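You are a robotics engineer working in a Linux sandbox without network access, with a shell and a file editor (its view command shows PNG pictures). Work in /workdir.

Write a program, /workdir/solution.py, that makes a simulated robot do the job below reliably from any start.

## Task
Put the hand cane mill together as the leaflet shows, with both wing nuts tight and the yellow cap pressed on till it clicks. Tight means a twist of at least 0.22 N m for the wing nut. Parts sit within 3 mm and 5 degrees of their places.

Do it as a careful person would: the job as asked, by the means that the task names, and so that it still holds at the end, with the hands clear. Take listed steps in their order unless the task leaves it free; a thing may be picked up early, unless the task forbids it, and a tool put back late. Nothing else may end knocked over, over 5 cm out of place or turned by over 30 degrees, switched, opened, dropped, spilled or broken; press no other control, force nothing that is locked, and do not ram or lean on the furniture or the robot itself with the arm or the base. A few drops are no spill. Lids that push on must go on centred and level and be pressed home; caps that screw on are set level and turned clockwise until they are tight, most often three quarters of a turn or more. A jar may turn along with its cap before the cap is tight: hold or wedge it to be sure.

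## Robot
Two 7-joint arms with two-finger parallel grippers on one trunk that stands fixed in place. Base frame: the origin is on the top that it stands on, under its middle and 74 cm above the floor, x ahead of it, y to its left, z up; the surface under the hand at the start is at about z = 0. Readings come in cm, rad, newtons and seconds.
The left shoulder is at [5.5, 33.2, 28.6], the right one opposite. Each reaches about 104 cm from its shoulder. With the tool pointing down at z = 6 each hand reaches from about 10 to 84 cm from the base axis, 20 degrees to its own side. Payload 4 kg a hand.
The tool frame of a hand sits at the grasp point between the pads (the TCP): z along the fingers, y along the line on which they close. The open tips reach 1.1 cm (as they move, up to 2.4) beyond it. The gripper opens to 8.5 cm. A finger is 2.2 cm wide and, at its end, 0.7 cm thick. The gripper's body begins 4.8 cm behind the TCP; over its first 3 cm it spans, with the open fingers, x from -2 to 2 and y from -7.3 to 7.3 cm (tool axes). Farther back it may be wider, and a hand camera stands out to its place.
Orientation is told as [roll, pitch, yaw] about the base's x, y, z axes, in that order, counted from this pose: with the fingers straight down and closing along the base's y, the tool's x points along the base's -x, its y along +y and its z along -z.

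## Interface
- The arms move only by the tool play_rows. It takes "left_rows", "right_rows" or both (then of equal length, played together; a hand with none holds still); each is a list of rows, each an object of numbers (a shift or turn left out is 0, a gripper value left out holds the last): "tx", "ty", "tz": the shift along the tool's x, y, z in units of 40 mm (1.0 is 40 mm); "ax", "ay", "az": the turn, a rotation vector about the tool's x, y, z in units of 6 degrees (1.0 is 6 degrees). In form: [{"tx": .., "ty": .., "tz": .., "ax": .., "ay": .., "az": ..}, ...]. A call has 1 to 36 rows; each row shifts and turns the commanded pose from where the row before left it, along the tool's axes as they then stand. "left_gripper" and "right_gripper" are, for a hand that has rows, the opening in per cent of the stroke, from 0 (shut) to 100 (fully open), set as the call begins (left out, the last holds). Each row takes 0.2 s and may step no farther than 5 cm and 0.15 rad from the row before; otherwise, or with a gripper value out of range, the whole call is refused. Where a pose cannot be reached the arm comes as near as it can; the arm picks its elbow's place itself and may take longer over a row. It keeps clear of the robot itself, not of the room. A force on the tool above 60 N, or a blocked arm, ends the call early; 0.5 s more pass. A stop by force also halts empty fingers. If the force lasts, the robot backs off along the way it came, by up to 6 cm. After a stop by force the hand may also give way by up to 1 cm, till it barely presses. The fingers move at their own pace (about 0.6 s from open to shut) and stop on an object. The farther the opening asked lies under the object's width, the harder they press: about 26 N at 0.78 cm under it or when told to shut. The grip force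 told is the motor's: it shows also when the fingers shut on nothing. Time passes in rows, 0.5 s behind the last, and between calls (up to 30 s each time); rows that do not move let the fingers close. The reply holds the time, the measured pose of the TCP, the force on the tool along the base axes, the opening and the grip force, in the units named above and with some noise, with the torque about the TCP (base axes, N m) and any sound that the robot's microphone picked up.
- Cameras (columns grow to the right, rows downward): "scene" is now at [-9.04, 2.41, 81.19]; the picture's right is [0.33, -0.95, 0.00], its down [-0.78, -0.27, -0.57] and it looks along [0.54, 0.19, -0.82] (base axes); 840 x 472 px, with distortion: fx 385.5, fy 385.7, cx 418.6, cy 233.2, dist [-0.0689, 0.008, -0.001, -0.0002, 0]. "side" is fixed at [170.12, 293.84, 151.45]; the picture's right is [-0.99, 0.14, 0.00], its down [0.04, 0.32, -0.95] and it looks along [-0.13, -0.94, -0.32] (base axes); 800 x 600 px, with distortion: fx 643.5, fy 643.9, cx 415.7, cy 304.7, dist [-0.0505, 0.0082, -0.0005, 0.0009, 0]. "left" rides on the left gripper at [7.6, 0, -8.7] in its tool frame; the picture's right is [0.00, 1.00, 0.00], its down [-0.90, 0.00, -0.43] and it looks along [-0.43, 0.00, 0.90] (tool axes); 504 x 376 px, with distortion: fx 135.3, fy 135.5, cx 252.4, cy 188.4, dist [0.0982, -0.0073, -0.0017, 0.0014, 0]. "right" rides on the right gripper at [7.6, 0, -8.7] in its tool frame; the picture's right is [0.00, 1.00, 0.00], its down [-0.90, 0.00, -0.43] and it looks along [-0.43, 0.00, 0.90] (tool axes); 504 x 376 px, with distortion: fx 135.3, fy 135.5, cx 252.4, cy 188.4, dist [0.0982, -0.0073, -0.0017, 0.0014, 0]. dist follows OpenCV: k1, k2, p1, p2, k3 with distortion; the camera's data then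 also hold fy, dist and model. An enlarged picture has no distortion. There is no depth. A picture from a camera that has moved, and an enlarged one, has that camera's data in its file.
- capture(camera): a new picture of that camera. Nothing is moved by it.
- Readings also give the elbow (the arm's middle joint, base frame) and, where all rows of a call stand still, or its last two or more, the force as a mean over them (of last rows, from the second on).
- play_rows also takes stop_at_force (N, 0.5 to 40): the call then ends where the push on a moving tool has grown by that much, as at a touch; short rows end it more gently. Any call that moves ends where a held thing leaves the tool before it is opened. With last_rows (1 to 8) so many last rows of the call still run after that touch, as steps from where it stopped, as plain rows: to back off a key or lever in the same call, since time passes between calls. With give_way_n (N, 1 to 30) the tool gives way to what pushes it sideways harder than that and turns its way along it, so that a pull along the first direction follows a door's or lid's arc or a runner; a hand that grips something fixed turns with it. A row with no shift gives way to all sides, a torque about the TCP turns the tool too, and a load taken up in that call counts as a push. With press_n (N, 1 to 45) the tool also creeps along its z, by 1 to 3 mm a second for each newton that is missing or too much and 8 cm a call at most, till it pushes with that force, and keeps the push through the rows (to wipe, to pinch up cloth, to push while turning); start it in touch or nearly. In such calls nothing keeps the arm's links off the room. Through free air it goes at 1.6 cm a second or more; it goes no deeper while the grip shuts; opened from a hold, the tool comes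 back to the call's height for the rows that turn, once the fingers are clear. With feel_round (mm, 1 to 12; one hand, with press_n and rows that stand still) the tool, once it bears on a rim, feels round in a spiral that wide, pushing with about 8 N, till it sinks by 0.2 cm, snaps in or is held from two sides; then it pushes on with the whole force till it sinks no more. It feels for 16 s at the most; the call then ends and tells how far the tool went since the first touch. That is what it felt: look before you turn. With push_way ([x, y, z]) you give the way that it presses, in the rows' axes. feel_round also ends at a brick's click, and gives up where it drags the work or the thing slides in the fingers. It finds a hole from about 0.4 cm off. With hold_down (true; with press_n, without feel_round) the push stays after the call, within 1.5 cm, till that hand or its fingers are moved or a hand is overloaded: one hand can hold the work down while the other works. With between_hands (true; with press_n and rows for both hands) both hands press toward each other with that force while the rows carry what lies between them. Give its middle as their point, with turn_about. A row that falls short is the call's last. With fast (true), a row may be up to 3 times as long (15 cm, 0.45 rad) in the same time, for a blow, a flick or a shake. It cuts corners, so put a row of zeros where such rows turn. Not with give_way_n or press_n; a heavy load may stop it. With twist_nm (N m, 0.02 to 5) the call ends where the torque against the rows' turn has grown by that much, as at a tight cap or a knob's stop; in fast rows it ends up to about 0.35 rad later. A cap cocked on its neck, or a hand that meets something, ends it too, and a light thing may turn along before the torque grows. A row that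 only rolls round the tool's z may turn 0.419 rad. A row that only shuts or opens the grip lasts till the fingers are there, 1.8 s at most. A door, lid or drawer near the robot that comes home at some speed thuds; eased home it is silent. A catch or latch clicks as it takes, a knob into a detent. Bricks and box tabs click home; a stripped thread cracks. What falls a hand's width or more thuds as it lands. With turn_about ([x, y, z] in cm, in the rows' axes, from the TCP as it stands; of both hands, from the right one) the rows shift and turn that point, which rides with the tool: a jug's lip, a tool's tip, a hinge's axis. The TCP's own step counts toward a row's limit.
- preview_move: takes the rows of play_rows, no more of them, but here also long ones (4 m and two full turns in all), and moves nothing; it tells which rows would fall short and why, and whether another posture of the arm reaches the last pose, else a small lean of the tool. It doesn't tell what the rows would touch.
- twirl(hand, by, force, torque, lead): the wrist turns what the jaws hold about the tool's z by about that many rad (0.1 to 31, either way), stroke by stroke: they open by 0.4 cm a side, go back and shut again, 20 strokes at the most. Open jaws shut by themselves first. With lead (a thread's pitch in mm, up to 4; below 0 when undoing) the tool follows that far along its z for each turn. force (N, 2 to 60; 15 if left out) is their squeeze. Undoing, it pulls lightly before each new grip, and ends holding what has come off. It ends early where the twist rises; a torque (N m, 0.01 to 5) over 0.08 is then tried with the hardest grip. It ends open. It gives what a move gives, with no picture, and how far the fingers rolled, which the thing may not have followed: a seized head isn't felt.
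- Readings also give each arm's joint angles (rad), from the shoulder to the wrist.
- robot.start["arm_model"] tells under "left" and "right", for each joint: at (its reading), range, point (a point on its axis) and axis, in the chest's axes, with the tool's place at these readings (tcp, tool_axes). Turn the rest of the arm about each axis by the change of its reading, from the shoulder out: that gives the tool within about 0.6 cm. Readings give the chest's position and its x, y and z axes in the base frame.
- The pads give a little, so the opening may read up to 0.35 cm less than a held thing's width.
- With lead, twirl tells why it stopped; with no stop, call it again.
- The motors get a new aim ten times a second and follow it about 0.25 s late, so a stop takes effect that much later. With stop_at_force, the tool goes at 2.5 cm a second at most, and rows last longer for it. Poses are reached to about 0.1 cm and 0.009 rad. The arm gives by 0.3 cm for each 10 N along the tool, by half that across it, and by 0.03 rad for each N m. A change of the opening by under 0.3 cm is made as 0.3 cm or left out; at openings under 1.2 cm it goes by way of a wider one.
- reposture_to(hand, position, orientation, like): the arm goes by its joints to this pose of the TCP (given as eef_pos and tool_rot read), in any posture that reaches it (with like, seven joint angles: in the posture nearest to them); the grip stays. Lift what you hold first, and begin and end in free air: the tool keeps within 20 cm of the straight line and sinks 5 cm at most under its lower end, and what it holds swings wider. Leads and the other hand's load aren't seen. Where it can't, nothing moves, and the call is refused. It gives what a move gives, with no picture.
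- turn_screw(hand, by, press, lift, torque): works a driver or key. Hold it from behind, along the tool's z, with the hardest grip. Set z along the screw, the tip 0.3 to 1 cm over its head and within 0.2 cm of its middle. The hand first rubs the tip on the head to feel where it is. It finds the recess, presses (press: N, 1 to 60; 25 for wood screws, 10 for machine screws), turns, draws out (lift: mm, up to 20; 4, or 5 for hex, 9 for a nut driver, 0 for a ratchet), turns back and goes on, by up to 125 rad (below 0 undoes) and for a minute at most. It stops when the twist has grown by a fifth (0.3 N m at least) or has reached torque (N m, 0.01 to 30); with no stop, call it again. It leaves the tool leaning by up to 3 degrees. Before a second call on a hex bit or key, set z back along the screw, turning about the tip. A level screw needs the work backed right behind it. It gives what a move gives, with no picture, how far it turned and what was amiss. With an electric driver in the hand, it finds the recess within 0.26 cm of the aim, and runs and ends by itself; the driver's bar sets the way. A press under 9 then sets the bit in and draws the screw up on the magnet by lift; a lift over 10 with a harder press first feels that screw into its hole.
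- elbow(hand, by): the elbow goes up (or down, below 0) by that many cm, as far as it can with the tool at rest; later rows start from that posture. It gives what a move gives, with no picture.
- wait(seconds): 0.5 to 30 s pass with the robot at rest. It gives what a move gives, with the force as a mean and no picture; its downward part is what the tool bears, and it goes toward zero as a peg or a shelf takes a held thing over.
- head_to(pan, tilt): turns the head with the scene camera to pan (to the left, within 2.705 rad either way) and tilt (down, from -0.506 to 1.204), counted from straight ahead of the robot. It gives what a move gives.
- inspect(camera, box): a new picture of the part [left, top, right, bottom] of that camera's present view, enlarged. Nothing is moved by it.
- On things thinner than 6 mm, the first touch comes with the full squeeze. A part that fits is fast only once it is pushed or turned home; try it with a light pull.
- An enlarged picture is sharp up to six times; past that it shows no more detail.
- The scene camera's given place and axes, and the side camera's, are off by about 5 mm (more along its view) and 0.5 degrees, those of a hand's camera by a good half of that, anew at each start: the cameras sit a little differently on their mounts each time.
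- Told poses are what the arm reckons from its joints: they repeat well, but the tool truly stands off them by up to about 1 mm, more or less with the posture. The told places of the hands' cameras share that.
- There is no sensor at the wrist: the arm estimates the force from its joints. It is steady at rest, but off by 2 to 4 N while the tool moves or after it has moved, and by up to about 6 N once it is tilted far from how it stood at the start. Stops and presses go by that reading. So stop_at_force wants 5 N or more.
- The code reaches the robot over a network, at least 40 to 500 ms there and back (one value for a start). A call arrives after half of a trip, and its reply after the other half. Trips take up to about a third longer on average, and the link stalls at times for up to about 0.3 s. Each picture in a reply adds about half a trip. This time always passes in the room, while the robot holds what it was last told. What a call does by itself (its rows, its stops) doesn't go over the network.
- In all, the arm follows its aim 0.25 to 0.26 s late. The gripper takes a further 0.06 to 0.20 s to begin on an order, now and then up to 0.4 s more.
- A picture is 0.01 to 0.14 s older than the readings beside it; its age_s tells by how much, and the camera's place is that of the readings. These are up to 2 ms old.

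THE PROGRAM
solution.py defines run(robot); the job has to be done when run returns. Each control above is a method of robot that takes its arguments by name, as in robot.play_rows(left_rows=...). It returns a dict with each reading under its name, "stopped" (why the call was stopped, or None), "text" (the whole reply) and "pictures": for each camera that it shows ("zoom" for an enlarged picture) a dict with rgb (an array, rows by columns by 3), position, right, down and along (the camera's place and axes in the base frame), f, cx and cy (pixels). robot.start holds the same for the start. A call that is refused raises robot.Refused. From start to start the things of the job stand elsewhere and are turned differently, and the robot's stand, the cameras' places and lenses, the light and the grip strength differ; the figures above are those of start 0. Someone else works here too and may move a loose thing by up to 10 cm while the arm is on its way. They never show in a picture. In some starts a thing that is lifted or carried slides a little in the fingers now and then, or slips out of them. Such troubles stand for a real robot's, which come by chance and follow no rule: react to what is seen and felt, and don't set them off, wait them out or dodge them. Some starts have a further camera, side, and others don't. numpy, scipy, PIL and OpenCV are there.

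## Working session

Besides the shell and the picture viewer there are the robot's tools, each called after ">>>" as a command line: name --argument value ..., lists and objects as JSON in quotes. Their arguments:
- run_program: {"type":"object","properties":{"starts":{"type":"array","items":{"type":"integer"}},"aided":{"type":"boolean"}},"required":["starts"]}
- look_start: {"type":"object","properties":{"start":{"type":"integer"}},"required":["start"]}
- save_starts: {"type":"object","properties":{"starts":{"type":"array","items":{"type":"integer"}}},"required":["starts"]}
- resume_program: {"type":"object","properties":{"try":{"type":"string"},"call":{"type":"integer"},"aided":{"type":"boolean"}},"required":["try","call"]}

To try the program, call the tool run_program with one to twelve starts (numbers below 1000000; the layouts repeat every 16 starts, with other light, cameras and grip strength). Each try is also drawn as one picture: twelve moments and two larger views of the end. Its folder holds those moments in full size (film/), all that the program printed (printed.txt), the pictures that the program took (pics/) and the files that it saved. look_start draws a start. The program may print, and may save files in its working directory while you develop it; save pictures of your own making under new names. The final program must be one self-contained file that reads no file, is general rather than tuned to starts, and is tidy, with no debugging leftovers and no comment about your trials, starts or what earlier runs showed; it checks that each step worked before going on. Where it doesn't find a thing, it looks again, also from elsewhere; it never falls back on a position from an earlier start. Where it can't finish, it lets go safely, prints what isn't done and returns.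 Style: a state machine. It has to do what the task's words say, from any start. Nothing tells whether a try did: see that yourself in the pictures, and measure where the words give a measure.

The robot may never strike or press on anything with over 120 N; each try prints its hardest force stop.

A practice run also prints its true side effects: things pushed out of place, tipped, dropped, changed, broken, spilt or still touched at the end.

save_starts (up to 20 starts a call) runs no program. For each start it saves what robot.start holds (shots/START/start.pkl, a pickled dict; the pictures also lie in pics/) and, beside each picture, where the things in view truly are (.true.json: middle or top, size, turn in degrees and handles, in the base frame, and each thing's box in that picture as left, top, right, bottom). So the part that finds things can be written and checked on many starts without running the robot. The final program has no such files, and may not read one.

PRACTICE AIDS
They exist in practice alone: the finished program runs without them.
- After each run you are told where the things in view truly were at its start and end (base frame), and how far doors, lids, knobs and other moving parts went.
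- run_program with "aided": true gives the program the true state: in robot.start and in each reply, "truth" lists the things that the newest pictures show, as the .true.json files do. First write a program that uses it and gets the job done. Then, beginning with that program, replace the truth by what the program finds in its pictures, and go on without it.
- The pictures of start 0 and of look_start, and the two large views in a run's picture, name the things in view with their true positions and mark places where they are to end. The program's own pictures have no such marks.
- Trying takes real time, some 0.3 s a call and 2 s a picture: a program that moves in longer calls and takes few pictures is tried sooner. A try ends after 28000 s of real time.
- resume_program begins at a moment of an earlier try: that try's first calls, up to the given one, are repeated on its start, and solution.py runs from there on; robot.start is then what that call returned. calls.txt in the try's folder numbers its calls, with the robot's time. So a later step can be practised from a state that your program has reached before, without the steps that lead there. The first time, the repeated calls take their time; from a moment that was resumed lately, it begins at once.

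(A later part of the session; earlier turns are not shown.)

```bash
cd /workdir; ls runs | tail -20; ls runs/059_start82 | head; cat runs/059_start82/printed.txt | uniq -c | head -50; wc -l runs/059_start82/calls.txt
```

```text
055_start81
056_start81
057_start113
057_start81
058_start88
058_start89
058_start90
058_start91
058_start92
058_start93
058_start94
058_start95
058_start96
058_start97
059_start82
059_start83
059_start84
059_start85
059_start86
059_start87
calls.txt
film
film.png
pics
printed.txt
solution.py
      1 Setback: the wing nut has turned in the fingers
     30 Setback: the left arm did not get there
      1 Not fitted: wing nut, gear, gear, gear, crank, cap
722 runs/059_start82/calls.txt
```

```bash
cd /workdir; cat src/i_rig.py
```

```text
from h_plan import *  # DEV


# ----------------------------------------------------------------------------------------------
# Moving about, and looking over the table
# ----------------------------------------------------------------------------------------------
LOOKING_HEIGHT, LOOKING_WIDTH = 38.0, 4.0
BUMP = 14.0  # N, at which the hand stops on its way down
SHOWS, PLAIN = 0.45, 0.62  # the share of a thing's edges that must show for it to be there, and to leave no doubt
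CALIBRATED = 0.75  # the share of the fingers' edges that must fit for a camera's mount to count as known
WORK_AREA = Shape().box((-68, 68), (-34, 36), (0, 12), False)  # about the base
TILES = [(x, y, 0) for x in (46, 23, 0, -23, -46) for y in (-11, 13)]  # in the base's frame


class Setback(Exception):
    """A step did not go as it should."""


class Rig:
    """Both arms in their world. Only one works at a time, the other waits out of its way."""

    def __init__(self, robot):
        self.link = Link(robot)
        self.arms = [Arm(self.link, "left"), Arm(self.link, "right")]
        self.world = World(self.arms)

    def travel(self, arm, goal, opening=None, load=None):
        for other in self.arms:
            if other is not arm and not other.parked:
                self.park(other)
        arm.parked = False
        self.go(arm, goal, opening, load)

    def park(self, arm):
        self.go(arm, arm.over(1.0 if arm.sign > 0 else -0.8, 30, 46), LOOKING_WIDTH)
        arm.parked = True

    def go(self, arm, goal, opening, load=None):
        """Brings the hand to the goal. An arm that has twisted itself is put right when its hand is empty, or if it strays."""
        for again in (False, True):
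            if again or arm.twisted and not load:
                log(self, "twisted", None, None, arm.side, arm.reading("joint angles"), arm.pose[:3, 3])  # DEV
                self.cross(arm, arm.upright_toward(goal), opening, load)
                arm.untwist()
                log(self, "untwisted", None, None, arm.reading("joint angles"), arm.pose[:3, 3])  # DEV
            if self.cross(arm, goal, opening, load) and (again or load or not arm.twisted):
                arm.lift_elbow()
                if stopped := arm.follow([goal] * 3, stop_at_force=BUMP):
                    raise Setback(f"the {arm.side} arm was {stopped}")
                if not arm.strays_from(goal):
                    return
            print("strayed", (inverse(goal) @ arm.pose)[:3, 3], rotvec(inverse(goal) @ arm.pose), arm.reading("joint angles"), arm.postures(goal)[0])  # DEV
        raise Setback(f"the {arm.side} arm did not get there")

    def cross(self, arm, goal, opening, load):
        """Brings the hand up and across to above the goal. Tells whether it got there."""
        widths = [round(width, 1) for width in sorted([arm.width, arm.width if opening is None else opening])]
        way = self.world.route(arm, goal, widths, load)
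        if way is None:
            raise Setback(f"the {arm.side} arm has no clear way")
        if stopped := arm.follow(way, opening=opening):
            raise Setback(f"the {arm.side} arm was {stopped}")
        return not arm.strays_from(way[-1])

    def viewpoint(self, point, slant, taken=()):
        """The arm and pose from which the point shows at that angle from the vertical, apart from the taken eyes."""
        relief, options = self.world.relief(), []
        for arm in self.arms:
            poses = np.array([arm.over(azimuth, out, LOOKING_HEIGHT) for azimuth in np.arange(-1.7, 1.75, 0.1) for out in range(24, 62, 3)])
            eyes = (poses @ MOUNT)[:, :3, 3]
            sights = unit(point - eyes)
            ahead = np.einsum("nij,ni->nj", poses[:, :3, :3], sights)
            costs = 10 * np.abs(np.arccos(-sights[:, 2]) - slant) + 0.2 * reach_costs(arm, poses, 0) + 0.3 * arm.parked
            costs += 10 * (np.abs(ahead[:, 0]) > 0.33) + 0.005 * np.linalg.norm(poses[:, :3, 3] - arm.pose[:3, 3], axis=1)
            costs += 3 * relief.crowding(poses, LOOKING_WIDTH) + sum(3.0 * (np.linalg.norm(eyes - eye, axis=1) < 14) for eye in taken)
            options += [(cost, arm, pose) for cost, pose in zip(costs, poses) if np.isfinite(cost)]
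        options.sort(key=lambda option: option[0])
        bodies = [*self.world.robot, *(thing.body for thing in self.world.things if np.linalg.norm((thing.middle - point)[:2]) > 2)]
        for _, arm, pose in options[:60]:
            eye = apply(pose, MOUNT[:3, 3])
            if not any(shape.hides(apply(inverse(place), eye), apply(inverse(place), [point]))[0] for shape, place in bodies):
                return arm, pose
        return options[0][1:]

    def hover(self, arm, pose):
        """Brings the empty hand to a pose high over the table, and calibrates its camera there if need be."""
        self.travel(arm, pose, LOOKING_WIDTH)
        if arm.mount_support < CALIBRATED:
            arm.calibrate()

    def look_from(self, arm, pose, points):
        self.hover(arm, pose)
        return arm.look(points)

    def find_base(self):
        """Looks for the mill's base with the head, in several ways if need be."""
        for pan in (None, 0.0, 0.7, -0.7):
            if pan is not None:
                self.link.call("head_to", pan=pan, tilt=1.0)
            data = self.link.call("capture", camera="scene")["pictures"]["scene"]
            view = View(data, camera_pose(data))
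            red, green, blue = np.moveaxis(view.smooth + 4, 2, 0)
            fill = cv2.GaussianBlur(((green > 1.25 * red) & (green > 1.05 * blue)).astype(np.float32), (0, 0), 18)
            place = shift(*view.on_level(np.unravel_index(fill.argmax(), fill.shape)[::-1], 2.5)[:2])
            poses = [fit([view], BASE.shape, pose, FLAT * 1.5, (5, 3, 2))
                     for _, pose in search(view, BASE.shape, [place @ pose for pose in BASE.turns(0, PI / 36)], 9, keep=6)]
            support, pose = max(((edge_support([view], BASE.shape, pose), pose) for pose in poses), key=lambda result: result[0])
            log(self, "base", None, None, support)  # DEV
            if support > 0.3:
                self.world.base = Thing(BASE, pose)
                return view
        raise Setback("the mill's base is not to be seen")

    def find_leaflet(self, wide, views):
        """The leaflet stands behind the base on the spout's side and faces the work."""
        base = self.world.base.pose
        poses = [base @ shift(38, 25) @ turn(z=PI / 2 + angle) for angle in np.radians(np.arange(-40, 41, 3))]
        poses = [fit(wide + views, LEAFLET.shape, pose, FLAT * 1.5, (10, 6, 3))
                 for view in wide for _, pose in search(view, LEAFLET.shape, poses, 18, keep=4)]
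        self.world.leaflet = Thing(LEAFLET, max(poses, key=lambda pose: edge_support(wide + views, LEAFLET.shape, pose)))
        for arm in self.arms:
            arm.fence = apply(self.world.leaflet.pose, LEAFLET_TOP)

    def scan(self, points):
        """Pictures of the table round the points from above, in an order that spares ways."""
        stops = [(*self.viewpoint(point, 0.0), point) for point in points]
        stops.sort(key=lambda stop: (stop[0].parked, -stop[0].sign, -stop[0].sign * stop[0].postures(stop[1])[0][0]))
        return [self.look_from(arm, pose, point + ring(19, 0, 8)) for arm, pose, point in stops]

    def survey(self):
        """Finds the base, the leaflet, the rack and as many of the parts as show from above, and readies both cameras."""
        world = self.world
        for arm in self.arms:
            self.park(arm)
        wide = [self.find_base()]
        tiles = apply(world.base.pose, TILES)
        views = self.scan(tiles[:4])
        wide.append(min(self.arms, key=lambda arm: arm.parked).look())
        views += self.scan(tiles[4:])
        world.base.pose = fit(views, *world.base.body, FLAT * 1.5, (14, 8, 4, 3))
        self.find_leaflet(wide, views)
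        self.recognise(views, world.missing())
        for arm, out in itertools.product(self.arms, (35, 45)):
            if arm.mount_support < CALIBRATED:
                self.hover(arm, arm.over(-0.6 * arm.sign, out, LOOKING_HEIGHT))
        log(self, "survey", None, None, len(views), len(world.loose), [kind.name for kind in world.missing()], [round(a.mount_support, 2) for a in self.arms])  # DEV

    def seek(self, points, slants):
        """Looks for the missing parts round each of the points, from each of the angles to the vertical."""
        for slant, point in itertools.product(slants, points):
            if not self.world.missing():
                break
            point = point * (1, 1, 0)
            self.recognise([self.look_from(*self.viewpoint(point, slant), point + ring(17, 0, 8))], self.world.missing())
            log(self, "seek", None, None, slant, point, [kind.name for kind in self.world.missing()])  # DEV

    def looks_at(self, things, point):
        """Pictures of the things from several sides, each taken when it is asked for."""
        eyes = []
        for slant in (0.45, 0.6, 0.2):
            view = self.look_from(*self.viewpoint(point, slant, eyes), around(np.vstack([thing.corners for thing in things]), 2.5))
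            eyes.append(view.eye)
            yield view

    def review(self, things, point):
        """Forgets those of the things round the point that no longer show where they were. Tells whether there were any."""
        unseen, absent = list(things), []
        for view in self.looks_at(things, point) if things else ():
            for thing in list(unseen):
                screens = self.world.bodies(thing)
                hits = edge_hits([view], thing.kind.shape, closest_fit(view, thing, [thing.pose], 0.5, screens, 1).pose, screens)
                log(self, "review", view, [thing.body], thing.kind.name, len(hits), float(hits.mean()) if len(hits) else 0)  # DEV
                if len(hits) > 20:
                    unseen.remove(thing) if hits.mean() > SHOWS else absent.append(thing)
            if not unseen:
                break
        gone = [thing for thing in unseen if thing in absent]
        for thing in gone:
            self.world.forget(thing)
        return bool(gone)

    def recognise(self, views, wanted):
        """Notes the wanted things that the views show, after a second look at the doubtful ones from the side."""
        world = self.world
        known = world.things
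        screens = [*world.robot, world.leaflet.body, *(thing.body for thing in world.seated.values())]
        kinds, pool = list(dict.fromkeys(wanted)), []
        for view in views:
            view.screens += screens
            prepare(view, (WORK_AREA, world.base.pose))
        for view in views:
            pool += candidates(view, views, kinds, known + pool)
        for thing in choose(views, pool, wanted, known):
            others = rivals(thing, pool)
            if thing.score < SURE or any(differ(thing, other) for other in others):
                size = max(5.0, thing.kind.radius + 2)
                view = self.look_from(*self.viewpoint(thing.middle, 0.6), around(thing.middle, size))
                view.screens += screens
                views.append(prepare(view, (WORK_AREA, world.base.pose)))
                near = [refit(views, other) for other in pool if overlap(thing, other)]
                apart = [other for other in pool if other not in near]
                pool += candidates(view, views, [kind for kind in kinds if kind.colour == thing.kind.colour], known + apart)
        for thing in choose(views, pool, wanted, known):
            if thing.kind is RACK:
                world.rack = thing
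            else:
                world.loose.append(thing)
            if thing.kind in ROLLERS:
                thing.longness = longness(showing(views, thing), thing)
        world.sort_rollers()
        snapshot((world.things, views, pool), f"{self.link.n:03d}_views.pkl")  # DEV
```

```bash
cd /workdir; cut -c1-210 runs/059_start82/calls.txt | sed -n 395,520p
```

```text
395 1072.2 s play_rows
396 1072.6 s inspect
397 1074.6 s play_rows
398 1076.0 s play_rows
399 1076.3 s inspect
400 1078.0 s play_rows
401 1079.1 s play_rows
402 1080.1 s play_rows
403 1082.3 s play_rows
404 1100.0 s play_rows
405 1100.3 s inspect
406 1102.1 s play_rows
407 1102.5 s inspect
408 1104.4 s play_rows
409 1106.5 s play_rows
410 1123.9 s play_rows
411 1124.3 s inspect
412 1126.7 s play_rows
413 1128.1 s play_rows
414 1128.5 s inspect
415 1130.2 s play_rows
416 1132.3 s play_rows
417 1136.7 s play_rows
418 1137.1 s inspect
419 1139.2 s play_rows
420 1144.7 s play_rows
421 1146.5 s play_rows
422 1152.0 s play_rows
423 1153.1 s play_rows
424 1154.7 s play_rows
425 1160.2 s play_rows
426 1162.1 s play_rows
427 1167.6 s play_rows
428 1168.9 s play_rows
429 1170.4 s play_rows
430 1175.8 s play_rows
431 1177.7 s play_rows
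432 1183.3 s play_rows
433 1184.4 s play_rows
434 1185.9 s play_rows
435 1191.3 s play_rows
436 1192.9 s play_rows
437 1194.4 s play_rows
438 1199.9 s play_rows
439 1201.0 s play_rows
440 1202.5 s play_rows
441 1207.9 s play_rows
442 1210.3 s play_rows
443 1215.8 s play_rows
444 1216.9 s play_rows
445 1218.4 s play_rows
446 1224.4 s play_rows
447 1226.4 s play_rows
448 1231.9 s play_rows
449 1232.9 s play_rows
450 1234.6 s play_rows
451 1240.5 s play_rows
452 1242.5 s play_rows
453 1248.0 s play_rows
454 1249.0 s play_rows
455 1250.7 s play_rows
456 1256.3 s play_rows
457 1258.4 s play_rows
458 1263.9 s play_rows
459 1265.0 s play_rows
460 1266.6 s play_rows
461 1272.1 s play_rows
462 1274.5 s play_rows
463 1279.9 s play_rows
464 1281.0 s play_rows
465 1282.6 s play_rows
466 1288.1 s play_rows
467 1289.9 s play_rows
468 1295.4 s play_rows
469 1296.5 s play_rows
470 1297.9 s play_rows
471 1303.6 s play_rows
472 1305.7 s play_rows
473 1311.2 s play_rows
474 1312.3 s play_rows
475 1313.9 s play_rows
476 1319.5 s play_rows
477 1321.9 s play_rows
478 1327.3 s play_rows
479 1328.4 s play_rows
480 1330.0 s play_rows
481 1336.7 s play_rows
482 1338.6 s play_rows
483 1344.0 s play_rows
484 1345.1 s play_rows
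485 1346.5 s play_rows
486 1349.3 s play_rows
487 1350.8 s play_rows
488 1351.9 s play_rows
489 1353.4 s play_rows
490 1354.8 s play_rows
491 1356.1 s play_rows
492 1357.7 s play_rows
493 1358.1 s inspect
494 1363.7 s play_rows
495 1365.2 s play_rows
496 1365.5 s inspect
497 1373.4 s play_rows
498 1374.8 s play_rows
499 1375.2 s inspect
500 1378.3 s play_rows
501 1379.5 s play_rows
502 1382.0 s play_rows
503 1382.4 s inspect
504 1387.7 s play_rows
505 1390.8 s play_rows
506 1391.2 s inspect
507 1393.5 s play_rows
508 1395.1 s play_rows
509 1396.7 s play_rows
510 1398.3 s play_rows
511 1398.7 s inspect
512 1403.8 s play_rows
513 1406.8 s play_rows
514 1407.2 s inspect
515 1410.5 s play_rows
516 1412.3 s play_rows
517 1414.8 s play_rows
518 1415.1 s inspect
519 1420.7 s play_rows
520 1422.9 s elbow
```

```bash
cd /workdir; ls src; wc -l src/*; cat src/f_*.py 2>/dev/null | head -420
```

```text
a_geom.py
b_vision.py
c_shapes.py
d_arm.py
e_kinds.py
f_find.py
g_world.py
h_plan.py
i_rig.py
j_seats.py
k_skills.py
l_job.py
   162 src/a_geom.py
   212 src/b_vision.py
   145 src/c_shapes.py
   229 src/d_arm.py
   140 src/e_kinds.py
   177 src/f_find.py
   142 src/g_world.py
   168 src/h_plan.py
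   211 src/i_rig.py
    44 src/j_seats.py
   322 src/k_skills.py
   193 src/l_job.py
  2145 total
from e_kinds import *  # DEV


# ----------------------------------------------------------------------------------------------
# Finding things in pictures
# ----------------------------------------------------------------------------------------------
LIKELY, SURE = 0.36, 0.55  # scores of agreement
DEPTH_DOUBT = 0.025  # how far a camera may err about the height of a thing at rest


def colours(view, region):
    """Masks of the parts' colours in the region, told apart from the table's, which fills most of it."""
    logs = np.log(cv2.GaussianBlur(view.smooth, (0, 0), 1.0) + 4)
    tones = np.dstack([logs[..., 0] - logs[..., 1], logs[..., 2] - logs[..., 1], logs[..., 1]])
    samples = tones[::4, ::4][region[::4, ::4]]
    table = np.array([0.09, -0.19, 0])
    for near in (0.3, 0.15, 0.08):
        close = np.abs(samples - table)[:, :2].max(1) < near
        table = np.median(samples[close], 0) if close.any() else table
    red, blue, light = np.moveaxis(tones - table, 2, 0)
    grey = (np.abs(red + 0.05) < 0.2) & (blue - red > 0.085)
    masks = dict(red=(red > 0.62) & (blue > -0.3), yellow=(blue < -0.5) & (red > 0.05), green=red < -0.35,
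                 brown=(red > 0.25) & (red < 0.62) & (blue > -0.5) & (blue < -0.05),
                 table=(np.abs(red) < 0.12) & (np.abs(blue) < 0.13) & (light > -0.75),
                 black=grey & (light < -0.9), pale=grey & (light > -1.0) | (np.abs(red) < 0.2) & (blue > -0.1) & (light > 0.55))
    return {name: mask & region for name, mask in masks.items()}


def prepare(view, area):
    """Notes the colours in the part of the view that shows the area (a shape and its pose) unhidden."""
    view.region = view.cover(*area)
    for screen in view.screens:
        view.region &= ~view.cover(*screen, 3)
    view.colours = colours(view, view.region)
    return view


def agreement(views, thing, screens=()):
    """How well the thing's edges and colour show, from 0 to 1, in the two views that show it best."""
    scores = []
    for view in views:
        inside = view.cover(*thing.body)
        if not view.clear(thing.middle[None])[0] or (inside & view.region).sum() < max(30, 0.35 * inside.sum()):
            continue
        around = view.cover(*thing.body, 2 + round(0.25 * thing.kind.spot * view.scale(thing.middle))) & ~inside
        mask = view.colours[thing.kind.colour]
        colour = min(1, mask[inside & view.region].mean() / thing.kind.fill) * (1 - 0.8 * mask[around].sum() / (around.sum() + 1))
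        colour *= min(1, 0.4 + 3 * view.colours["table"][around].sum() / (around.sum() + 1))
        whole = view.holds(view.pixels(apply(thing.pose, thing.kind.corners))).mean()
        scores.append(edge_support([view], *thing.body, screens) * colour * (0.5 + 0.5 * whole))
    best = sorted(scores, reverse=True)[:2] or [0.0]
    return max(0.9 * best[0] if len(best) < 2 else 0.7 * best[0] + 0.3 * best[1], 0.8 * best[0])


def showing(views, thing):
    return [view for view in views if view.holds(view.pixels(thing.middle), -thing.kind.radius * view.scale(thing.middle))]


def refit(views, thing):
    near = showing(views, thing)
    thing.pose = fit(near, *thing.body, thing.doubt, (6, 4, 3), shift(*thing.middle))
    thing.score = agreement(near, thing)
    return thing


def closest_fit(view, thing, poses, span, screens, keep=5):
    """The thing where its edges fit best, tried where it is and within span of the poses. Its score is their support."""
    shape = thing.kind.shape
    poses = [thing.pose, *(pose for _, pose in search(view, shape, poses, span, keep=keep, screens=screens))]
    support, pose = best_fit(view, shape, poses, np.maximum(thing.doubt, (0, 0, DEPTH_DOUBT, 0, 0, 0)), shift(*thing.middle), screens)
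    if thing.rest is not None:
        pose[2, 3] = thing.pose[2, 3]
    return Thing(thing.kind, pose, thing.rest, support)


def other_ways(view, thing, span, screens):
    """The best reading of the thing if it may lie in any way. One that leans has to fit clearly better."""
    kind, middle, readings = thing.kind, shift(*thing.middle), []
    for rest in range(len(kind.rests)):
        poses = [shift(*thing.middle[:2]) @ pose for pose in kind.turns(rest, min(0.26, 0.75 / kind.spread(rest)))]
        readings.append(closest_fit(view, Thing(kind, poses[0], rest), poses, span, screens))
    tilts = np.vstack([np.zeros(3), *(ring(angle, 0, 12) for angle in (0.25, 0.5, 0.8))])
    for start in (thing, max(readings, key=lambda reading: reading.score)):
        poses = [moved(start.pose, (0, 0, 0, *tilt), middle) for tilt in tilts]
        poses = [shift(z=-apply(pose, kind.corners)[:, 2].min()) @ pose for pose in poses]
        readings.append(closest_fit(view, Thing(kind, start.pose, None), poses, span, screens, 8))
    return max(readings, key=lambda reading: reading.score - 0.12 * (reading.rest is None))


def guesses(view, kind, pixel, mask):
    """The ways in which a thing of this kind could make the patch of the mask at that pixel."""
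    found = []
    patch = np.argwhere(mask)[:, ::-1]
    for rest, (pose, _) in enumerate(kind.rests):
        level = apply(pose, kind.middle)[2]
        spread = kind.spread(rest)
        middle, reach = pixel, spread * view.scale(view.on_level(pixel, level))
        for _ in range(4):
            near = patch[np.linalg.norm(patch - middle, axis=1) < reach]
            middle = near.mean(0) if len(near) else middle
        place = shift(*view.on_level(middle, level)[:2])
        span = max(1.5, 0.5 * spread, 0.25 * kind.radius)
        poses = [place @ turned for turned in kind.turns(rest, min(0.26, 0.75 / spread))]
        for score, best in search(view, kind.shape, poses, span, keep=2, apart=0.3):
            if score > 0.12:
                found.append(refit([view], Thing(kind, best, rest)))
    return found


def overlap(one, other):
    """Whether two things would stand in each other."""
    apart = np.linalg.norm(one.middle - other.middle)
    if not 1.0 < apart < one.kind.radius + other.kind.radius:
        return apart <= 1.0
    middle, prints = min(one, other, key=lambda thing: thing.kind.radius).middle, np.zeros((2, 160, 160), np.uint8)
    for footprint, thing in zip(prints, (one, other)):
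        for corners in thing.kind.shape.corners:
            cv2.fillConvexPoly(footprint, cv2.convexHull(((apply(thing.pose, corners) - middle)[:, :2] * 5 + 80).astype(np.int32)), 1)
    return prints.all(0).sum() > 0.4 * prints.sum((1, 2)).min()


def candidates(view, views, kinds, known=()):
    """The likely readings of the view's coloured patches that the known things leave unexplained, fitted to all views."""
    found = []
    for colour in dict.fromkeys(kind.colour for kind in kinds):
        alike = [kind for kind in kinds if kind.colour == colour]
        size = min(kind.spot for kind in alike) * view.scale(view.on_level(view.size / 2, 0))
        mask, fresh = view.colours[colour].astype(np.uint8), [*known, *found]
        for _ in range(14):
            for thing in fresh:
                if thing.score > SURE:
                    mask[view.cover(*thing.body, 4)] = 0
            fill = cv2.GaussianBlur(mask.astype(np.float32), (0, 0), 0.9 * size)
            if fill.max() < 0.13:
                break
            pixel = np.array(np.unravel_index(fill.argmax(), fill.shape)[::-1])
            tried = sorted((guess for kind in alike for guess in guesses(view, kind, pixel, mask)), key=lambda guess: -guess.score)
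            cv2.circle(mask, pixel.tolist(), int(1.8 * size), 0, -1)
            fresh = [refit(views, guess) for guess in tried[:6] if guess.score > max(0.25, 0.6 * tried[0].score)]
            found += fresh
    return found


def rivals(thing, pool):
    """The readings of the thing's place that agree with the pictures nearly as well as it does."""
    return [other for other in pool if other.score > 0.8 * thing.score and overlap(thing, other)]


def family(kind):
    """The rollers count as one kind till they are compared."""
    return SHORT if kind is LONG else kind


def choose(views, pool, wanted, known=()):
    """The things of the wanted kinds (one entry for each thing) that the pool of readings holds.
    Of rival readings the one wins that explains the most edges."""
    wanted, found = [family(kind) for kind in wanted], []
    pool = sorted((thing for thing in pool if thing.score > LIKELY), key=lambda thing: -thing.score)
    while pool := [thing for thing in pool
                   if family(thing.kind) in wanted and not any(overlap(thing, other) for other in [*known, *found])]:
        near = showing(views, pool[0])
        found.append(max(rivals(pool[0], pool), key=lambda thing: (edge_hits(near, *thing.body) - 0.5).sum()))
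        wanted.remove(family(found[-1].kind))
    return found


def differ(one, other):
    """Whether two readings tell of different things, or of one that lies another way."""
    if family(one.kind) is not family(other.kind) or one.rest != other.rest:
        return True
    return one.period >= PI and abs(wrap(rotvec(one.pose @ inverse(other.pose))[2], one.period)) > 0.4


def longness(views, roller, screens=()):
    """How much better the long roller's shaft explains the edges there than the short one's."""
    long, short = ((edge_hits(views, kind.shape, roller.pose, screens) - 0.4).sum() for kind in (LONG, SHORT))
    return long - short
```

View /workdir/runs/059_start82/film.png

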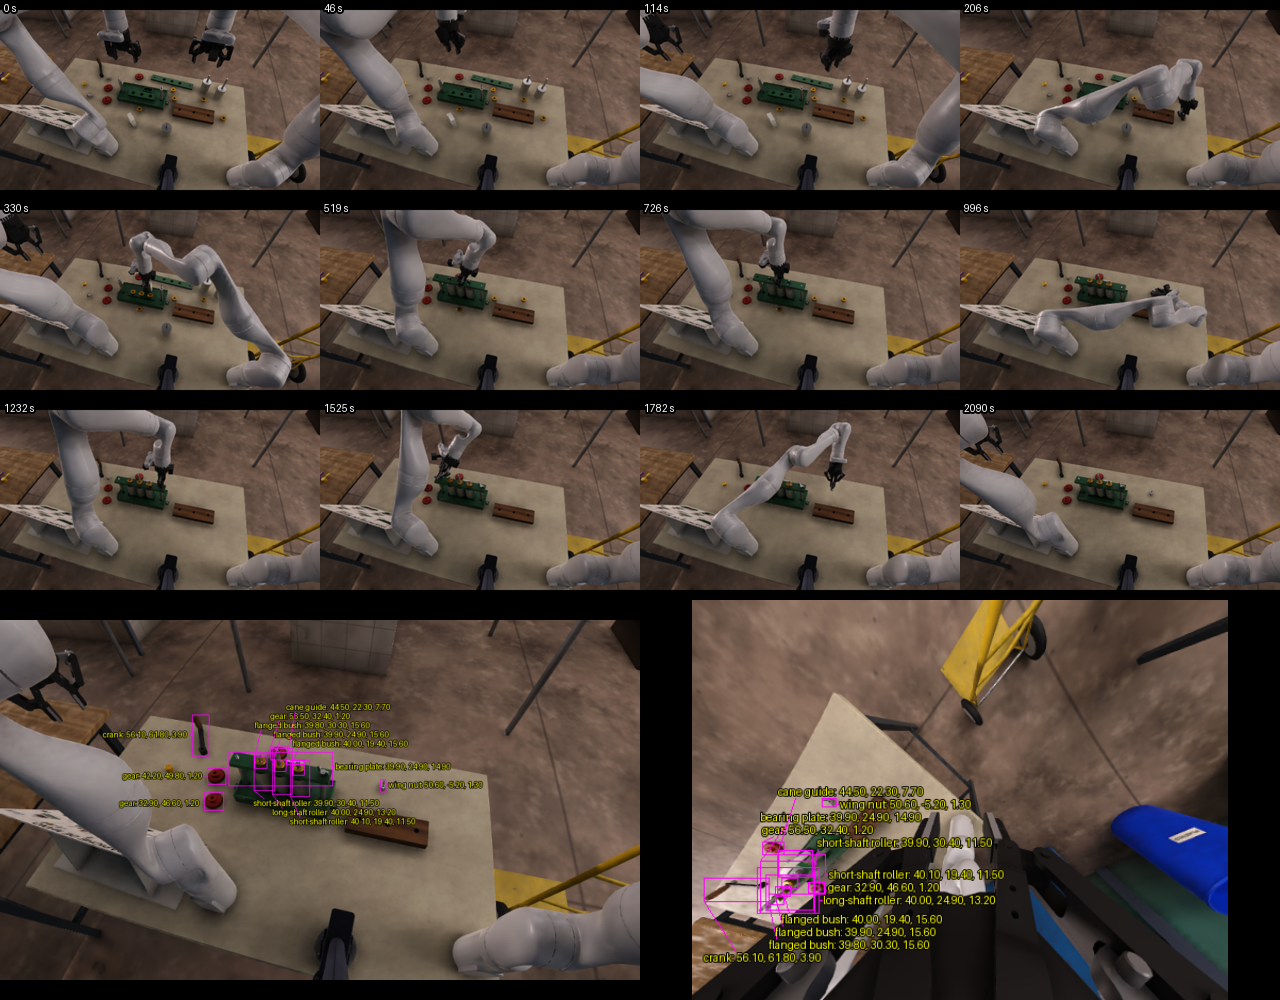

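```bash
cd /workdir; cat src/d_arm.py src/g_world.py
```

```text
from c_shapes import *  # DEV


# ----------------------------------------------------------------------------------------------
# The arms
# ----------------------------------------------------------------------------------------------
DOWN = np.diag([-1.0, 1.0, -1.0, 1.0])  # the tool's pose when its angles read zero
HALF_TURN = np.diag([-1.0, -1.0, 1.0, 1.0])
UPPER_ARM, FOREARM, WRIST_TO_TCP = 42.08, 31.43, 30.95
STROKE = 8.5
MAST_BERTH = 12.0  # how far the links keep from the axis of the mast that bears the head
SHOULDER_BERTH = 11.5  # how far the hand's bulges keep from the axis of the other arm's shoulder
LINK_BERTH, ELBOW_SWING = 6.5, 12.0  # the upper arm's girth, and how far the arm may put its elbow aside
BULGES = np.array([(7.6, 0, -10.5, 1), (0, 3.5, -7, 1), (0, -3.5, -7, 1), (0, 0, -25, 1)]).T  # in the tool frame
PACE, TURN_PACE = 4.8, 0.145  # the longest row
MOUNT = shift(7.62, 0, -8.65) @ turn(y=-0.4445) @ turn(z=PI / 2)  # a hand's camera in its tool frame
# Postures are (azimuth, shoulder, elbow, forearm roll, wrist, hand roll), with the elbow up.
LOWEST = np.array([-2.7, -0.9, 0.35, -2.5, 0.3, -2.85])
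HIGHEST = np.array([2.7, 1.75, 2.52, 2.5, 2.0, 2.85])


def lens_pixels(lens, pose, points):
    """Where points show in the whole picture of a camera with this lens data and pose."""
    local = apply(inverse(pose), points)
    flat = np.clip(local[:, :2] / np.maximum(local[:, 2:], 1e-3), -2, 2)
    square = (flat ** 2).sum(1, keepdims=True)
    bend = lens.get("dist", (0, 0))
    return flat * (1 + bend[0] * square + bend[1] * square ** 2) * lens["f"] + (lens["cx"], lens["cy"])


def box_around(lens, pose, points):
    """The part of a camera's picture that holds the points, shaped like the whole picture."""
    size = np.array(lens["rgb"].shape[1::-1], float)
    pixels = lens_pixels(lens, pose, points)
    low, high = pixels.min(0), pixels.max(0)
    half = size / 2 * np.clip(((high - low) / size).max(), 1 / 6, 0.99)
    middle = np.clip((low + high) / 2, half, size - 1 - half)
    return [int(round(value)) for value in (*(middle - half), *(middle + half))]


class Link:
    """The robot, with its newest readings and the sounds that it has heard."""

    def __init__(self, robot):
        self.robot = robot
        self.readings = dict(robot.start)
        self.sounds = []

    def call(self, control, **arguments):
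        reply = getattr(self.robot, control)(**arguments)
        self.readings.update(reply)
        self.sounds += [line for line in reply["text"].splitlines() if line.startswith("heard")]
        return reply


class Arm:
    """One arm with its gripper and its camera."""

    def __init__(self, link, side):
        self.link, self.side = link, side
        self.sign = 1 if side == "left" else -1
        start = link.robot.start
        joints = np.array(start["arm_model"][side]["point"])
        self.shoulder = start["chest position"] + np.array([*joints[0, :2], joints[1, 2]]) @ np.array(start["chest axes"])
        self.lens = start["pictures"][side]
        self.mount, self.mount_support = MOUNT, 0.0
        self.parked = False
        self.fence = None  # the ends of a high edge that the upper arm has to keep off

    def reading(self, name):
        return np.array(self.link.readings[f"{self.side}_{name}"], float)

    @property
    def pose(self):
        pose = shift(*self.reading("eef_pos"))
        pose[:3, :3] = Rotation.from_euler("xyz", self.reading("tool_rot")).as_matrix()
        return pose @ DOWN

    @property
    def width(self):
        return float(self.reading("grip_width"))

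    def postures(self, poses):
        """The postures for a stack of tool poses, and by how much they stay within their limits."""
        wrist = poses[..., :3, 3] - WRIST_TO_TCP * poses[..., :3, 2] - self.shoulder
        azimuth, out = np.arctan2(wrist[..., 1], wrist[..., 0]), np.hypot(wrist[..., 0], wrist[..., 1])
        fold = ((wrist ** 2).sum(-1) - UPPER_ARM ** 2 - FOREARM ** 2) / (2 * UPPER_ARM * FOREARM)
        elbow = np.arccos(np.clip(fold, -1, 1))
        lean = np.arctan2(out, wrist[..., 2]) - np.arctan2(FOREARM * np.sin(elbow), UPPER_ARM + FOREARM * np.cos(elbow))
        c, s, dip_c, dip_s = np.cos(azimuth), np.sin(azimuth), np.cos(lean + elbow), np.sin(lean + elbow)
        forearm = np.stack([np.stack([c * dip_c, s * dip_c, -dip_s], -1), np.stack([-s, c, 0 * c], -1),
                            np.stack([c * dip_s, s * dip_s, dip_c], -1)], -2)
        hand = forearm @ (poses @ HALF_TURN)[..., :3, :3]
        postures = np.stack([azimuth, lean, elbow, np.arctan2(hand[..., 1, 2], hand[..., 0, 2]),
                             np.arccos(np.clip(hand[..., 2, 2], -1, 1)), np.arctan2(hand[..., 2, 1], -hand[..., 2, 0])], -1)
        nearest = np.clip(-self.shoulder[0] * c - self.shoulder[1] * s, 0, out)
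        off_mast = np.hypot(self.shoulder[0] + nearest * c, self.shoulder[1] + nearest * s) - MAST_BERTH
        bulges = poses[..., :2, :] @ BULGES - (self.shoulder[:2] * (1, -1))[:, None]
        off_shoulder = np.linalg.norm(bulges, axis=-2).min(-1) - SHOULDER_BERTH
        within = np.minimum(postures - LOWEST, HIGHEST - postures).min(-1)
        return postures, np.minimum.reduce([within, off_mast / 20, off_shoulder / 8, self.off_fence(azimuth, lean) / 8])

    def off_fence(self, azimuth, lean):
        """The room between the upper arm and the fence, if the elbow swings out as far as it may."""
        if self.fence is None:
            return np.full_like(lean, np.inf)
        start, along = self.fence[0] - self.shoulder, self.fence[1] - self.fence[0]
        shares = np.array([0.25, 0.5, 0.8])
        elbow = UPPER_ARM * np.stack([np.sin(lean) * np.cos(azimuth), np.sin(lean) * np.sin(azimuth), np.cos(lean)], -1)
        points = elbow[..., None, :] * shares[:, None] - start
        apart = points - np.clip(points @ along / (along @ along), 0, 1)[..., None] * along
        return (np.linalg.norm(apart, axis=-1) - ELBOW_SWING * shares).min(-1) - LINK_BERTH

    def pose_in(self, posture):
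        azimuth, lean, elbow, forearm_roll, wrist, hand_roll = posture
        pose = shift(*self.shoulder) @ turn(z=azimuth) @ turn(y=lean) @ shift(z=UPPER_ARM) @ turn(y=elbow) @ shift(z=FOREARM)
        return pose @ turn(z=forearm_roll) @ turn(y=wrist) @ turn(z=hand_roll) @ shift(z=WRIST_TO_TCP) @ HALF_TURN

    def over(self, azimuth, out, z):
        """The pose that points down at that place about the shoulder, with the camera on the far side."""
        return shift(*self.shoulder[:2], z) @ turn(z=azimuth) @ shift(x=out) @ turn(z=PI) @ DOWN

    def raised(self, pose, level):
        """The pose lifted straight up to that level, or as far as the arm reaches."""
        poses = np.array([shift(z=rise) @ pose for rise in np.linspace(0, max(0.0, level - pose[2, 3]), 13)])
        margins = self.postures(poses)[1]
        return poses[max(0, np.argmin([*(margins > min(0.08, margins[0] - 0.03)), False]) - 1)]

    def swing(self, start, goal, hump):
        """Poses a row apart on the joints' own way from start to goal, with the arm leant back by hump on the way."""
        first, last = self.postures(np.array([start, goal]))[0]
        roll = self.sign * self.reading("joint angles")[6]
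        first[5] = roll + wrap(first[5] - roll)
        lean_back = hump * np.array([0, -1, 0, 0, 1, 0])
        count = 4
        while True:
            poses = [self.pose_in(first + (last - first) * t + lean_back * math.sin(PI * t)) for t in np.linspace(0, 1, count + 1)]
            steps = [inverse(one) @ other for one, other in zip(poses, poses[1:])]
            longest = max(max(np.linalg.norm(step[:3, 3]) / PACE, np.linalg.norm(rotvec(step)) / TURN_PACE) for step in steps)
            if longest < 1:
                return [start, *poses[1:-1], goal]
            count = math.ceil(count * longest + 0.3)

    def rows_through(self, poses, pace):
        """The rows that lead from the present pose through the poses, none longer than pace."""
        rows, here = [], self.pose
        for pose in poses:
            way, twist = pose[:3, 3] - here[:3, 3], rotvec(inverse(here) @ pose)
            count = max(1, math.ceil(max(np.linalg.norm(way) / pace, np.linalg.norm(twist) / min(TURN_PACE, pace / 12))))
            for _ in range(count):
                step = here[:3, :3].T @ way / count
                values = [*step / 4.0, *np.degrees(twist / count) / 6.0]
                rows.append({name: round(float(value), 6) for name, value in zip(("tx", "ty", "tz", "ax", "ay", "az"), values)})
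                here = here @ shift(*step) @ turn(*twist / count)
        return rows

    def follow(self, poses, pace=PACE, opening=None, **options):
        """Plays the rows through the poses. Gives the reason why they were stopped, if they were."""
        rows = self.rows_through(poses, pace)
        if opening is not None:
            options[f"{self.side}_gripper"] = float(np.clip(opening / STROKE * 100, 0, 100))
        stopped = None
        while rows and not stopped:
            stopped = self.link.call("play_rows", **{f"{self.side}_rows": rows[:36]}, **options)["stopped"]
            rows = rows[36:]
        return stopped

    def grip(self, opening):
        self.follow([self.pose], opening=opening)

    def press(self, poses, **options):
        """Follows the poses with options that make the tool push straight down."""
        return self.follow(poses, push_way=(-self.pose[2, :3]).round(4).tolist(), **options)

    def circle(self, angles, point, sink=0.0, **options):
        """Turns the hand about the vertical through the point to each of the angles in turn, sinking on the way."""
        start, way = self.pose, [0.0]
        for angle in angles:
            way += list(np.linspace(way[-1], angle, math.ceil(abs(angle - way[-1]) / (0.98 * TURN_PACE)) + 1)[1:])
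        poses = [moved(start, (0, 0, -depth, 0, 0, angle), shift(*point)) for angle, depth in zip(way, np.linspace(0, sink, len(way)))]
        return (self.press if "press_n" in options else self.follow)(poses[1:], **options)

    def lift_elbow(self):
        """Brings the elbow back up, where it has sunk to one side on the way."""
        lean = self.postures(self.pose)[0][1]
        sunk = self.shoulder[2] + UPPER_ARM * math.cos(lean) - self.reading("elbow")[2]
        if sunk > 4.0:
            self.link.call("elbow", hand=self.side, by=round(float(sunk), 1))
            say(self.link.n, "elbow", round(sunk, 1), self.reading("elbow"), self.reading("joint angles"))  # DEV

    @property
    def twisted(self):
        return abs(self.reading("joint angles")[2]) > 1.5

    def upright_toward(self, goal):
        """A pose on the goal's side in which the upper arm stands upright, so that it can turn about itself."""
        return self.over(np.clip(self.postures(goal)[0][0], -0.7, 0.7), FOREARM, 44)

    def untwist(self):
        """Brings the joints into the posture that the ways are planned for, if they find a way there."""
        azimuth, lean, elbow, forearm_roll, wrist, hand_roll = self.postures(self.pose)[0].tolist()
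        like = [-self.sign * azimuth, lean, 0.0, elbow, self.sign * forearm_roll, wrist, self.sign * hand_roll]
        with contextlib.suppress(self.link.robot.Refused):
            self.link.call("reposture_to", hand=self.side, position=self.reading("eef_pos").tolist(),
                           orientation=self.reading("tool_rot").tolist(), like=like)

    def strays_from(self, pose):
        off = inverse(pose) @ self.pose
        return np.linalg.norm(off[:3, 3]) > 1.0 or np.linalg.norm(rotvec(off)) > 0.05

    def look(self, points=None):
        """A picture from the hand's camera: the whole of it, or an enlarged part that holds the points."""
        if points is None:
            data = self.link.call("capture", camera=self.side)["pictures"][self.side]
        else:
            data = self.link.call("inspect", camera=self.side, box=box_around(self.lens, self.pose @ MOUNT, points))["pictures"]["zoom"]
        return View(data, self.pose @ self.mount, [(finger_shape(round(self.width, 1)), self.pose), (palm_shape(), self.pose)])

    def calibrate(self):
        """Finds how the camera truly sits from where the half-open fingers show."""
        fingers = finger_shape(round(self.width, 2))
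        view = self.look(apply(self.pose, [(x, y * (self.width / 2 + 1.8), z) for x, z in ((-1.6, 3), (1.6, -2)) for y in (-1, 1)]))
        view.screens, view.pose = [], MOUNT
        depths = [shift(*MOUNT[:3, 2] * depth) for depth in np.linspace(-1.0, 1.0, 9)]
        fits = [fit([view], fingers, pose, np.array([0.3] * 3 + [0.004] * 3), (10, 6, 4, 3))
                for _, pose in search(view, fingers, depths, 0.8, MOUNT[:3, :2].T, keep=3)]
        support, pose = max(((edge_support([view], fingers, pose), pose) for pose in fits), key=lambda result: result[0])
        if support > max(0.5, self.mount_support):
            self.mount, self.mount_support = inverse(pose) @ MOUNT, support
from f_find import *  # DEV


# ----------------------------------------------------------------------------------------------
# What stands on the table, and the ways over it
# ----------------------------------------------------------------------------------------------
COLUMN = Shape().lathe([(5.0, 0), (5.0, 60)], 16, False)  # the foot and upper link of an arm
MAST = Shape().lathe([(7.0, 0), (7.0, 60)], 16, False)
MARGINS = (0.25, 0.6, 1.2, 2.5)
MAY_MOVE = 10.0  # how far someone else may have moved a loose thing
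UNSEEN_HEIGHT = 28.0  # what is kept clear while the table isn't known


@functools.lru_cache(64)
def hand_points(*widths):
    """Points on the fingers at these openings, and on the rest of the hand at the last."""
    return np.vstack([finger_shape(width).cloud(0.7) for width in widths]), hand_shape(widths[-1]).cloud(1.5)


class Relief:
    """The heights of the bodies over the table, widened by each of the margins."""
    CELL, CORNER, SIZE = 0.2, np.array([-40.0, -100.0]), (800, 1050)

    def __init__(self, bodies, floor=0.0, margins=MARGINS):
        solids = [apply(pose, corners) for shape, pose in bodies for corners in shape.corners]
        self.heights = np.full((len(margins), *self.SIZE), floor, np.float32)
        for corners in sorted(solids, key=lambda corners: corners[:, 2].max()):
            top = max(floor, float(corners[:, 2].max()))
            outline = cv2.convexHull(np.round((corners[:, 1::-1] - self.CORNER[::-1]) / self.CELL * 8).astype(np.int32))
            for heights, margin in zip(self.heights, margins):
                cv2.fillConvexPoly(heights, outline, top, shift=3)
                cv2.polylines(heights, [outline], True, top, math.ceil(2 * margin / self.CELL - 0.01), shift=3)

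    def clearances(self, poses, points):
        """For each margin, pose and point, how high the point stays over the heights."""
        placed = np.asarray(poses, np.float32)[:, :3] @ np.c_[points, np.ones(len(points))].T.astype(np.float32)
        x, y = (np.clip((placed[:, k] - self.CORNER[k]) / self.CELL + 0.5, 0, self.SIZE[k] - 1).astype(int) for k in (0, 1))
        return placed[:, 2] - self.heights[:, x, y]

    def gaps(self, poses, points):
        """For each margin and pose, the least of the points' clearances."""
        return np.hstack([self.clearances(poses[start:start + 200], points).min(2) for start in range(0, len(poses), 200)])

    def crowding(self, poses, *widths):
        """What it costs to lower the hand to each pose: more the closer it comes to anything, infinite where it touches."""
        fingers, hand = (self.gaps(poses, points) for points in hand_points(*widths))
        costs = (fingers[1] < 0.1) + 0.3 * (fingers[2] < 0.1) + (hand[2] < 1.0) + 0.3 * (hand[3] < 2.0)
        return np.where((fingers[0] < 0.1) | (hand[1] < 0.4), np.inf, costs)

    def free_spots(self, outline, count=20):
        """The places within the outline that have the most room round them."""
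        within = np.zeros(self.SIZE, np.uint8)
        cv2.fillConvexPoly(within, ((outline - self.CORNER) / self.CELL)[:, ::-1].astype(np.int32), 1)
        free, inside = (cv2.distanceTransform(mask, cv2.DIST_L2, 5) * self.CELL for mask in (np.uint8(self.heights[0] == 0), within))
        room, spots = np.minimum(free, 2 * inside - 2.0), []
        while len(spots) < count and room.max() > 4.0:
            cell = np.unravel_index(room.argmax(), room.shape)
            spots.append(self.CORNER + np.array(cell) * self.CELL)
            cv2.circle(room, (int(cell[1]), int(cell[0])), round(11 / self.CELL), 0, -1)
        return spots


class World:
    """All that is known of the table."""

    def __init__(self, arms):
        self.arms = arms
        self.robot = [(MAST, shift()), *((COLUMN, shift(*arm.shoulder[:2])) for arm in arms)]
        self.base = self.rack = self.leaflet = None
        self.loose, self.seated = [], {}  # the seated parts by their seats
        self.top = None  # the outline of what is known to be table, once it has been looked over
        self.shunned = []  # poses of the tool at which something went wrong

    @property
    def things(self):
        return [thing for thing in (self.base, self.rack, self.leaflet, *self.loose, *self.seated.values()) if thing]

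    def missing(self):
        """The kinds of the things that have not been found, one entry for each."""
        return [kind for kind in (RACK, *PARTS) for _ in range(kind.count - sum(thing.kind is kind for thing in self.things))]

    def note_top(self):
        feet = np.vstack([apply(self.base.pose, rectangle(25, 20, 0)), *(thing.corners for thing in self.things)])
        self.top = cv2.convexHull(feet[feet[:, 2] < 1.0, :2].astype(np.float32))[:, 0]

    def on_top(self, points):
        return all(cv2.pointPolygonTest(self.top, (float(x), float(y)), False) > 0 for x, y, _ in points)

    def sort_rollers(self):
        """Lets the loose roller that looks the longest count as the long one."""
        rollers = sorted((thing for thing in self.loose if thing.kind in ROLLERS), key=lambda roller: -roller.longness)
        seated = [thing.kind for thing in self.seated.values()]
        kinds = [kind for kind in ROLLERS for _ in range(kind.count - seated.count(kind))]
        for roller, kind in zip(rollers, kinds[-len(rollers):] if rollers and rollers[0].longness < 0 else kinds):
            roller.kind = kind

    def forget(self, thing):
        self.loose = [other for other in self.loose if other is not thing]
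        self.seated = {seat: other for seat, other in self.seated.items() if other is not thing}
        self.rack = None if thing is self.rack else self.rack

    def unsecured(self):
        """The seated parts that a knock could unseat: those with nothing over them, till the plate is on."""
        seated = list(self.seated.values())
        if any(thing.kind is PLATE for thing in seated):
            return []
        return [thing for thing in seated if not any(np.linalg.norm((other.middle - thing.middle)[:2]) < 1
                                                     and other.middle[2] > thing.middle[2] for other in seated)]

    def bodies(self, without=None):
        return [*self.robot, *(thing.body for thing in self.things if thing is not without)]

    def mill(self):
        """The base with what is seated on it, as one shape in the base's frame."""
        shape = Shape().add(BASE.shape, np.eye(4))
        for thing in self.seated.values():
            shape.add(thing.kind.shape, inverse(self.base.pose) @ thing.pose)
        return shape

    def relief(self, without=None):
        return Relief(self.bodies(without), UNSEEN_HEIGHT if self.top is None else 0.0)

    def route(self, arm, goal, widths, load=None):
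        """The poses of a short and clear way to above the goal (straight up, then across), or None."""
        held, points = load and load.thing, list(hand_points(*widths))
        relief = self.relief(held)
        maybe = Relief([thing.body for thing in self.loose if thing is not held], margins=(MAY_MOVE,))
        if load:
            points.append(apply(inverse(load.grasp), held.kind.cloud))
        points, ways = np.vstack(points), []
        for level, hump in itertools.product((0, 10, 15, 20, 25, 30, 35, 41, 48), (0, 0.2, 0.45)):
            start, end = arm.raised(arm.pose, level), arm.raised(goal, level)
            length = start[2, 3] - arm.pose[2, 3] + end[2, 3] - goal[2, 3] + 60 * hump
            if ways and length > min(cost for cost, _ in ways):
                continue
            poses = np.array(arm.swing(start, end, hump))
            gaps = relief.gaps(np.linspace(poses[:-1], poses[1:], 2, False, axis=1).reshape(-1, 4, 4), points)
            if gaps[0].min() > min(0.0, gaps[0, 0] - 0.3):
                near, strain = (gaps < np.array(MARGINS)[:, None]).sum(1), np.maximum(0, 0.1 - arm.postures(poses)[1]).sum()
                cost = length + near @ (3000, 300, 30, 8) + 10 * (maybe.gaps(poses, points) < 1.0).sum() + 200 * strain
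                ways.append((cost, [start, start, *poses, end]))
        return min(ways, key=lambda way: way[0], default=(0, None))[1]
```

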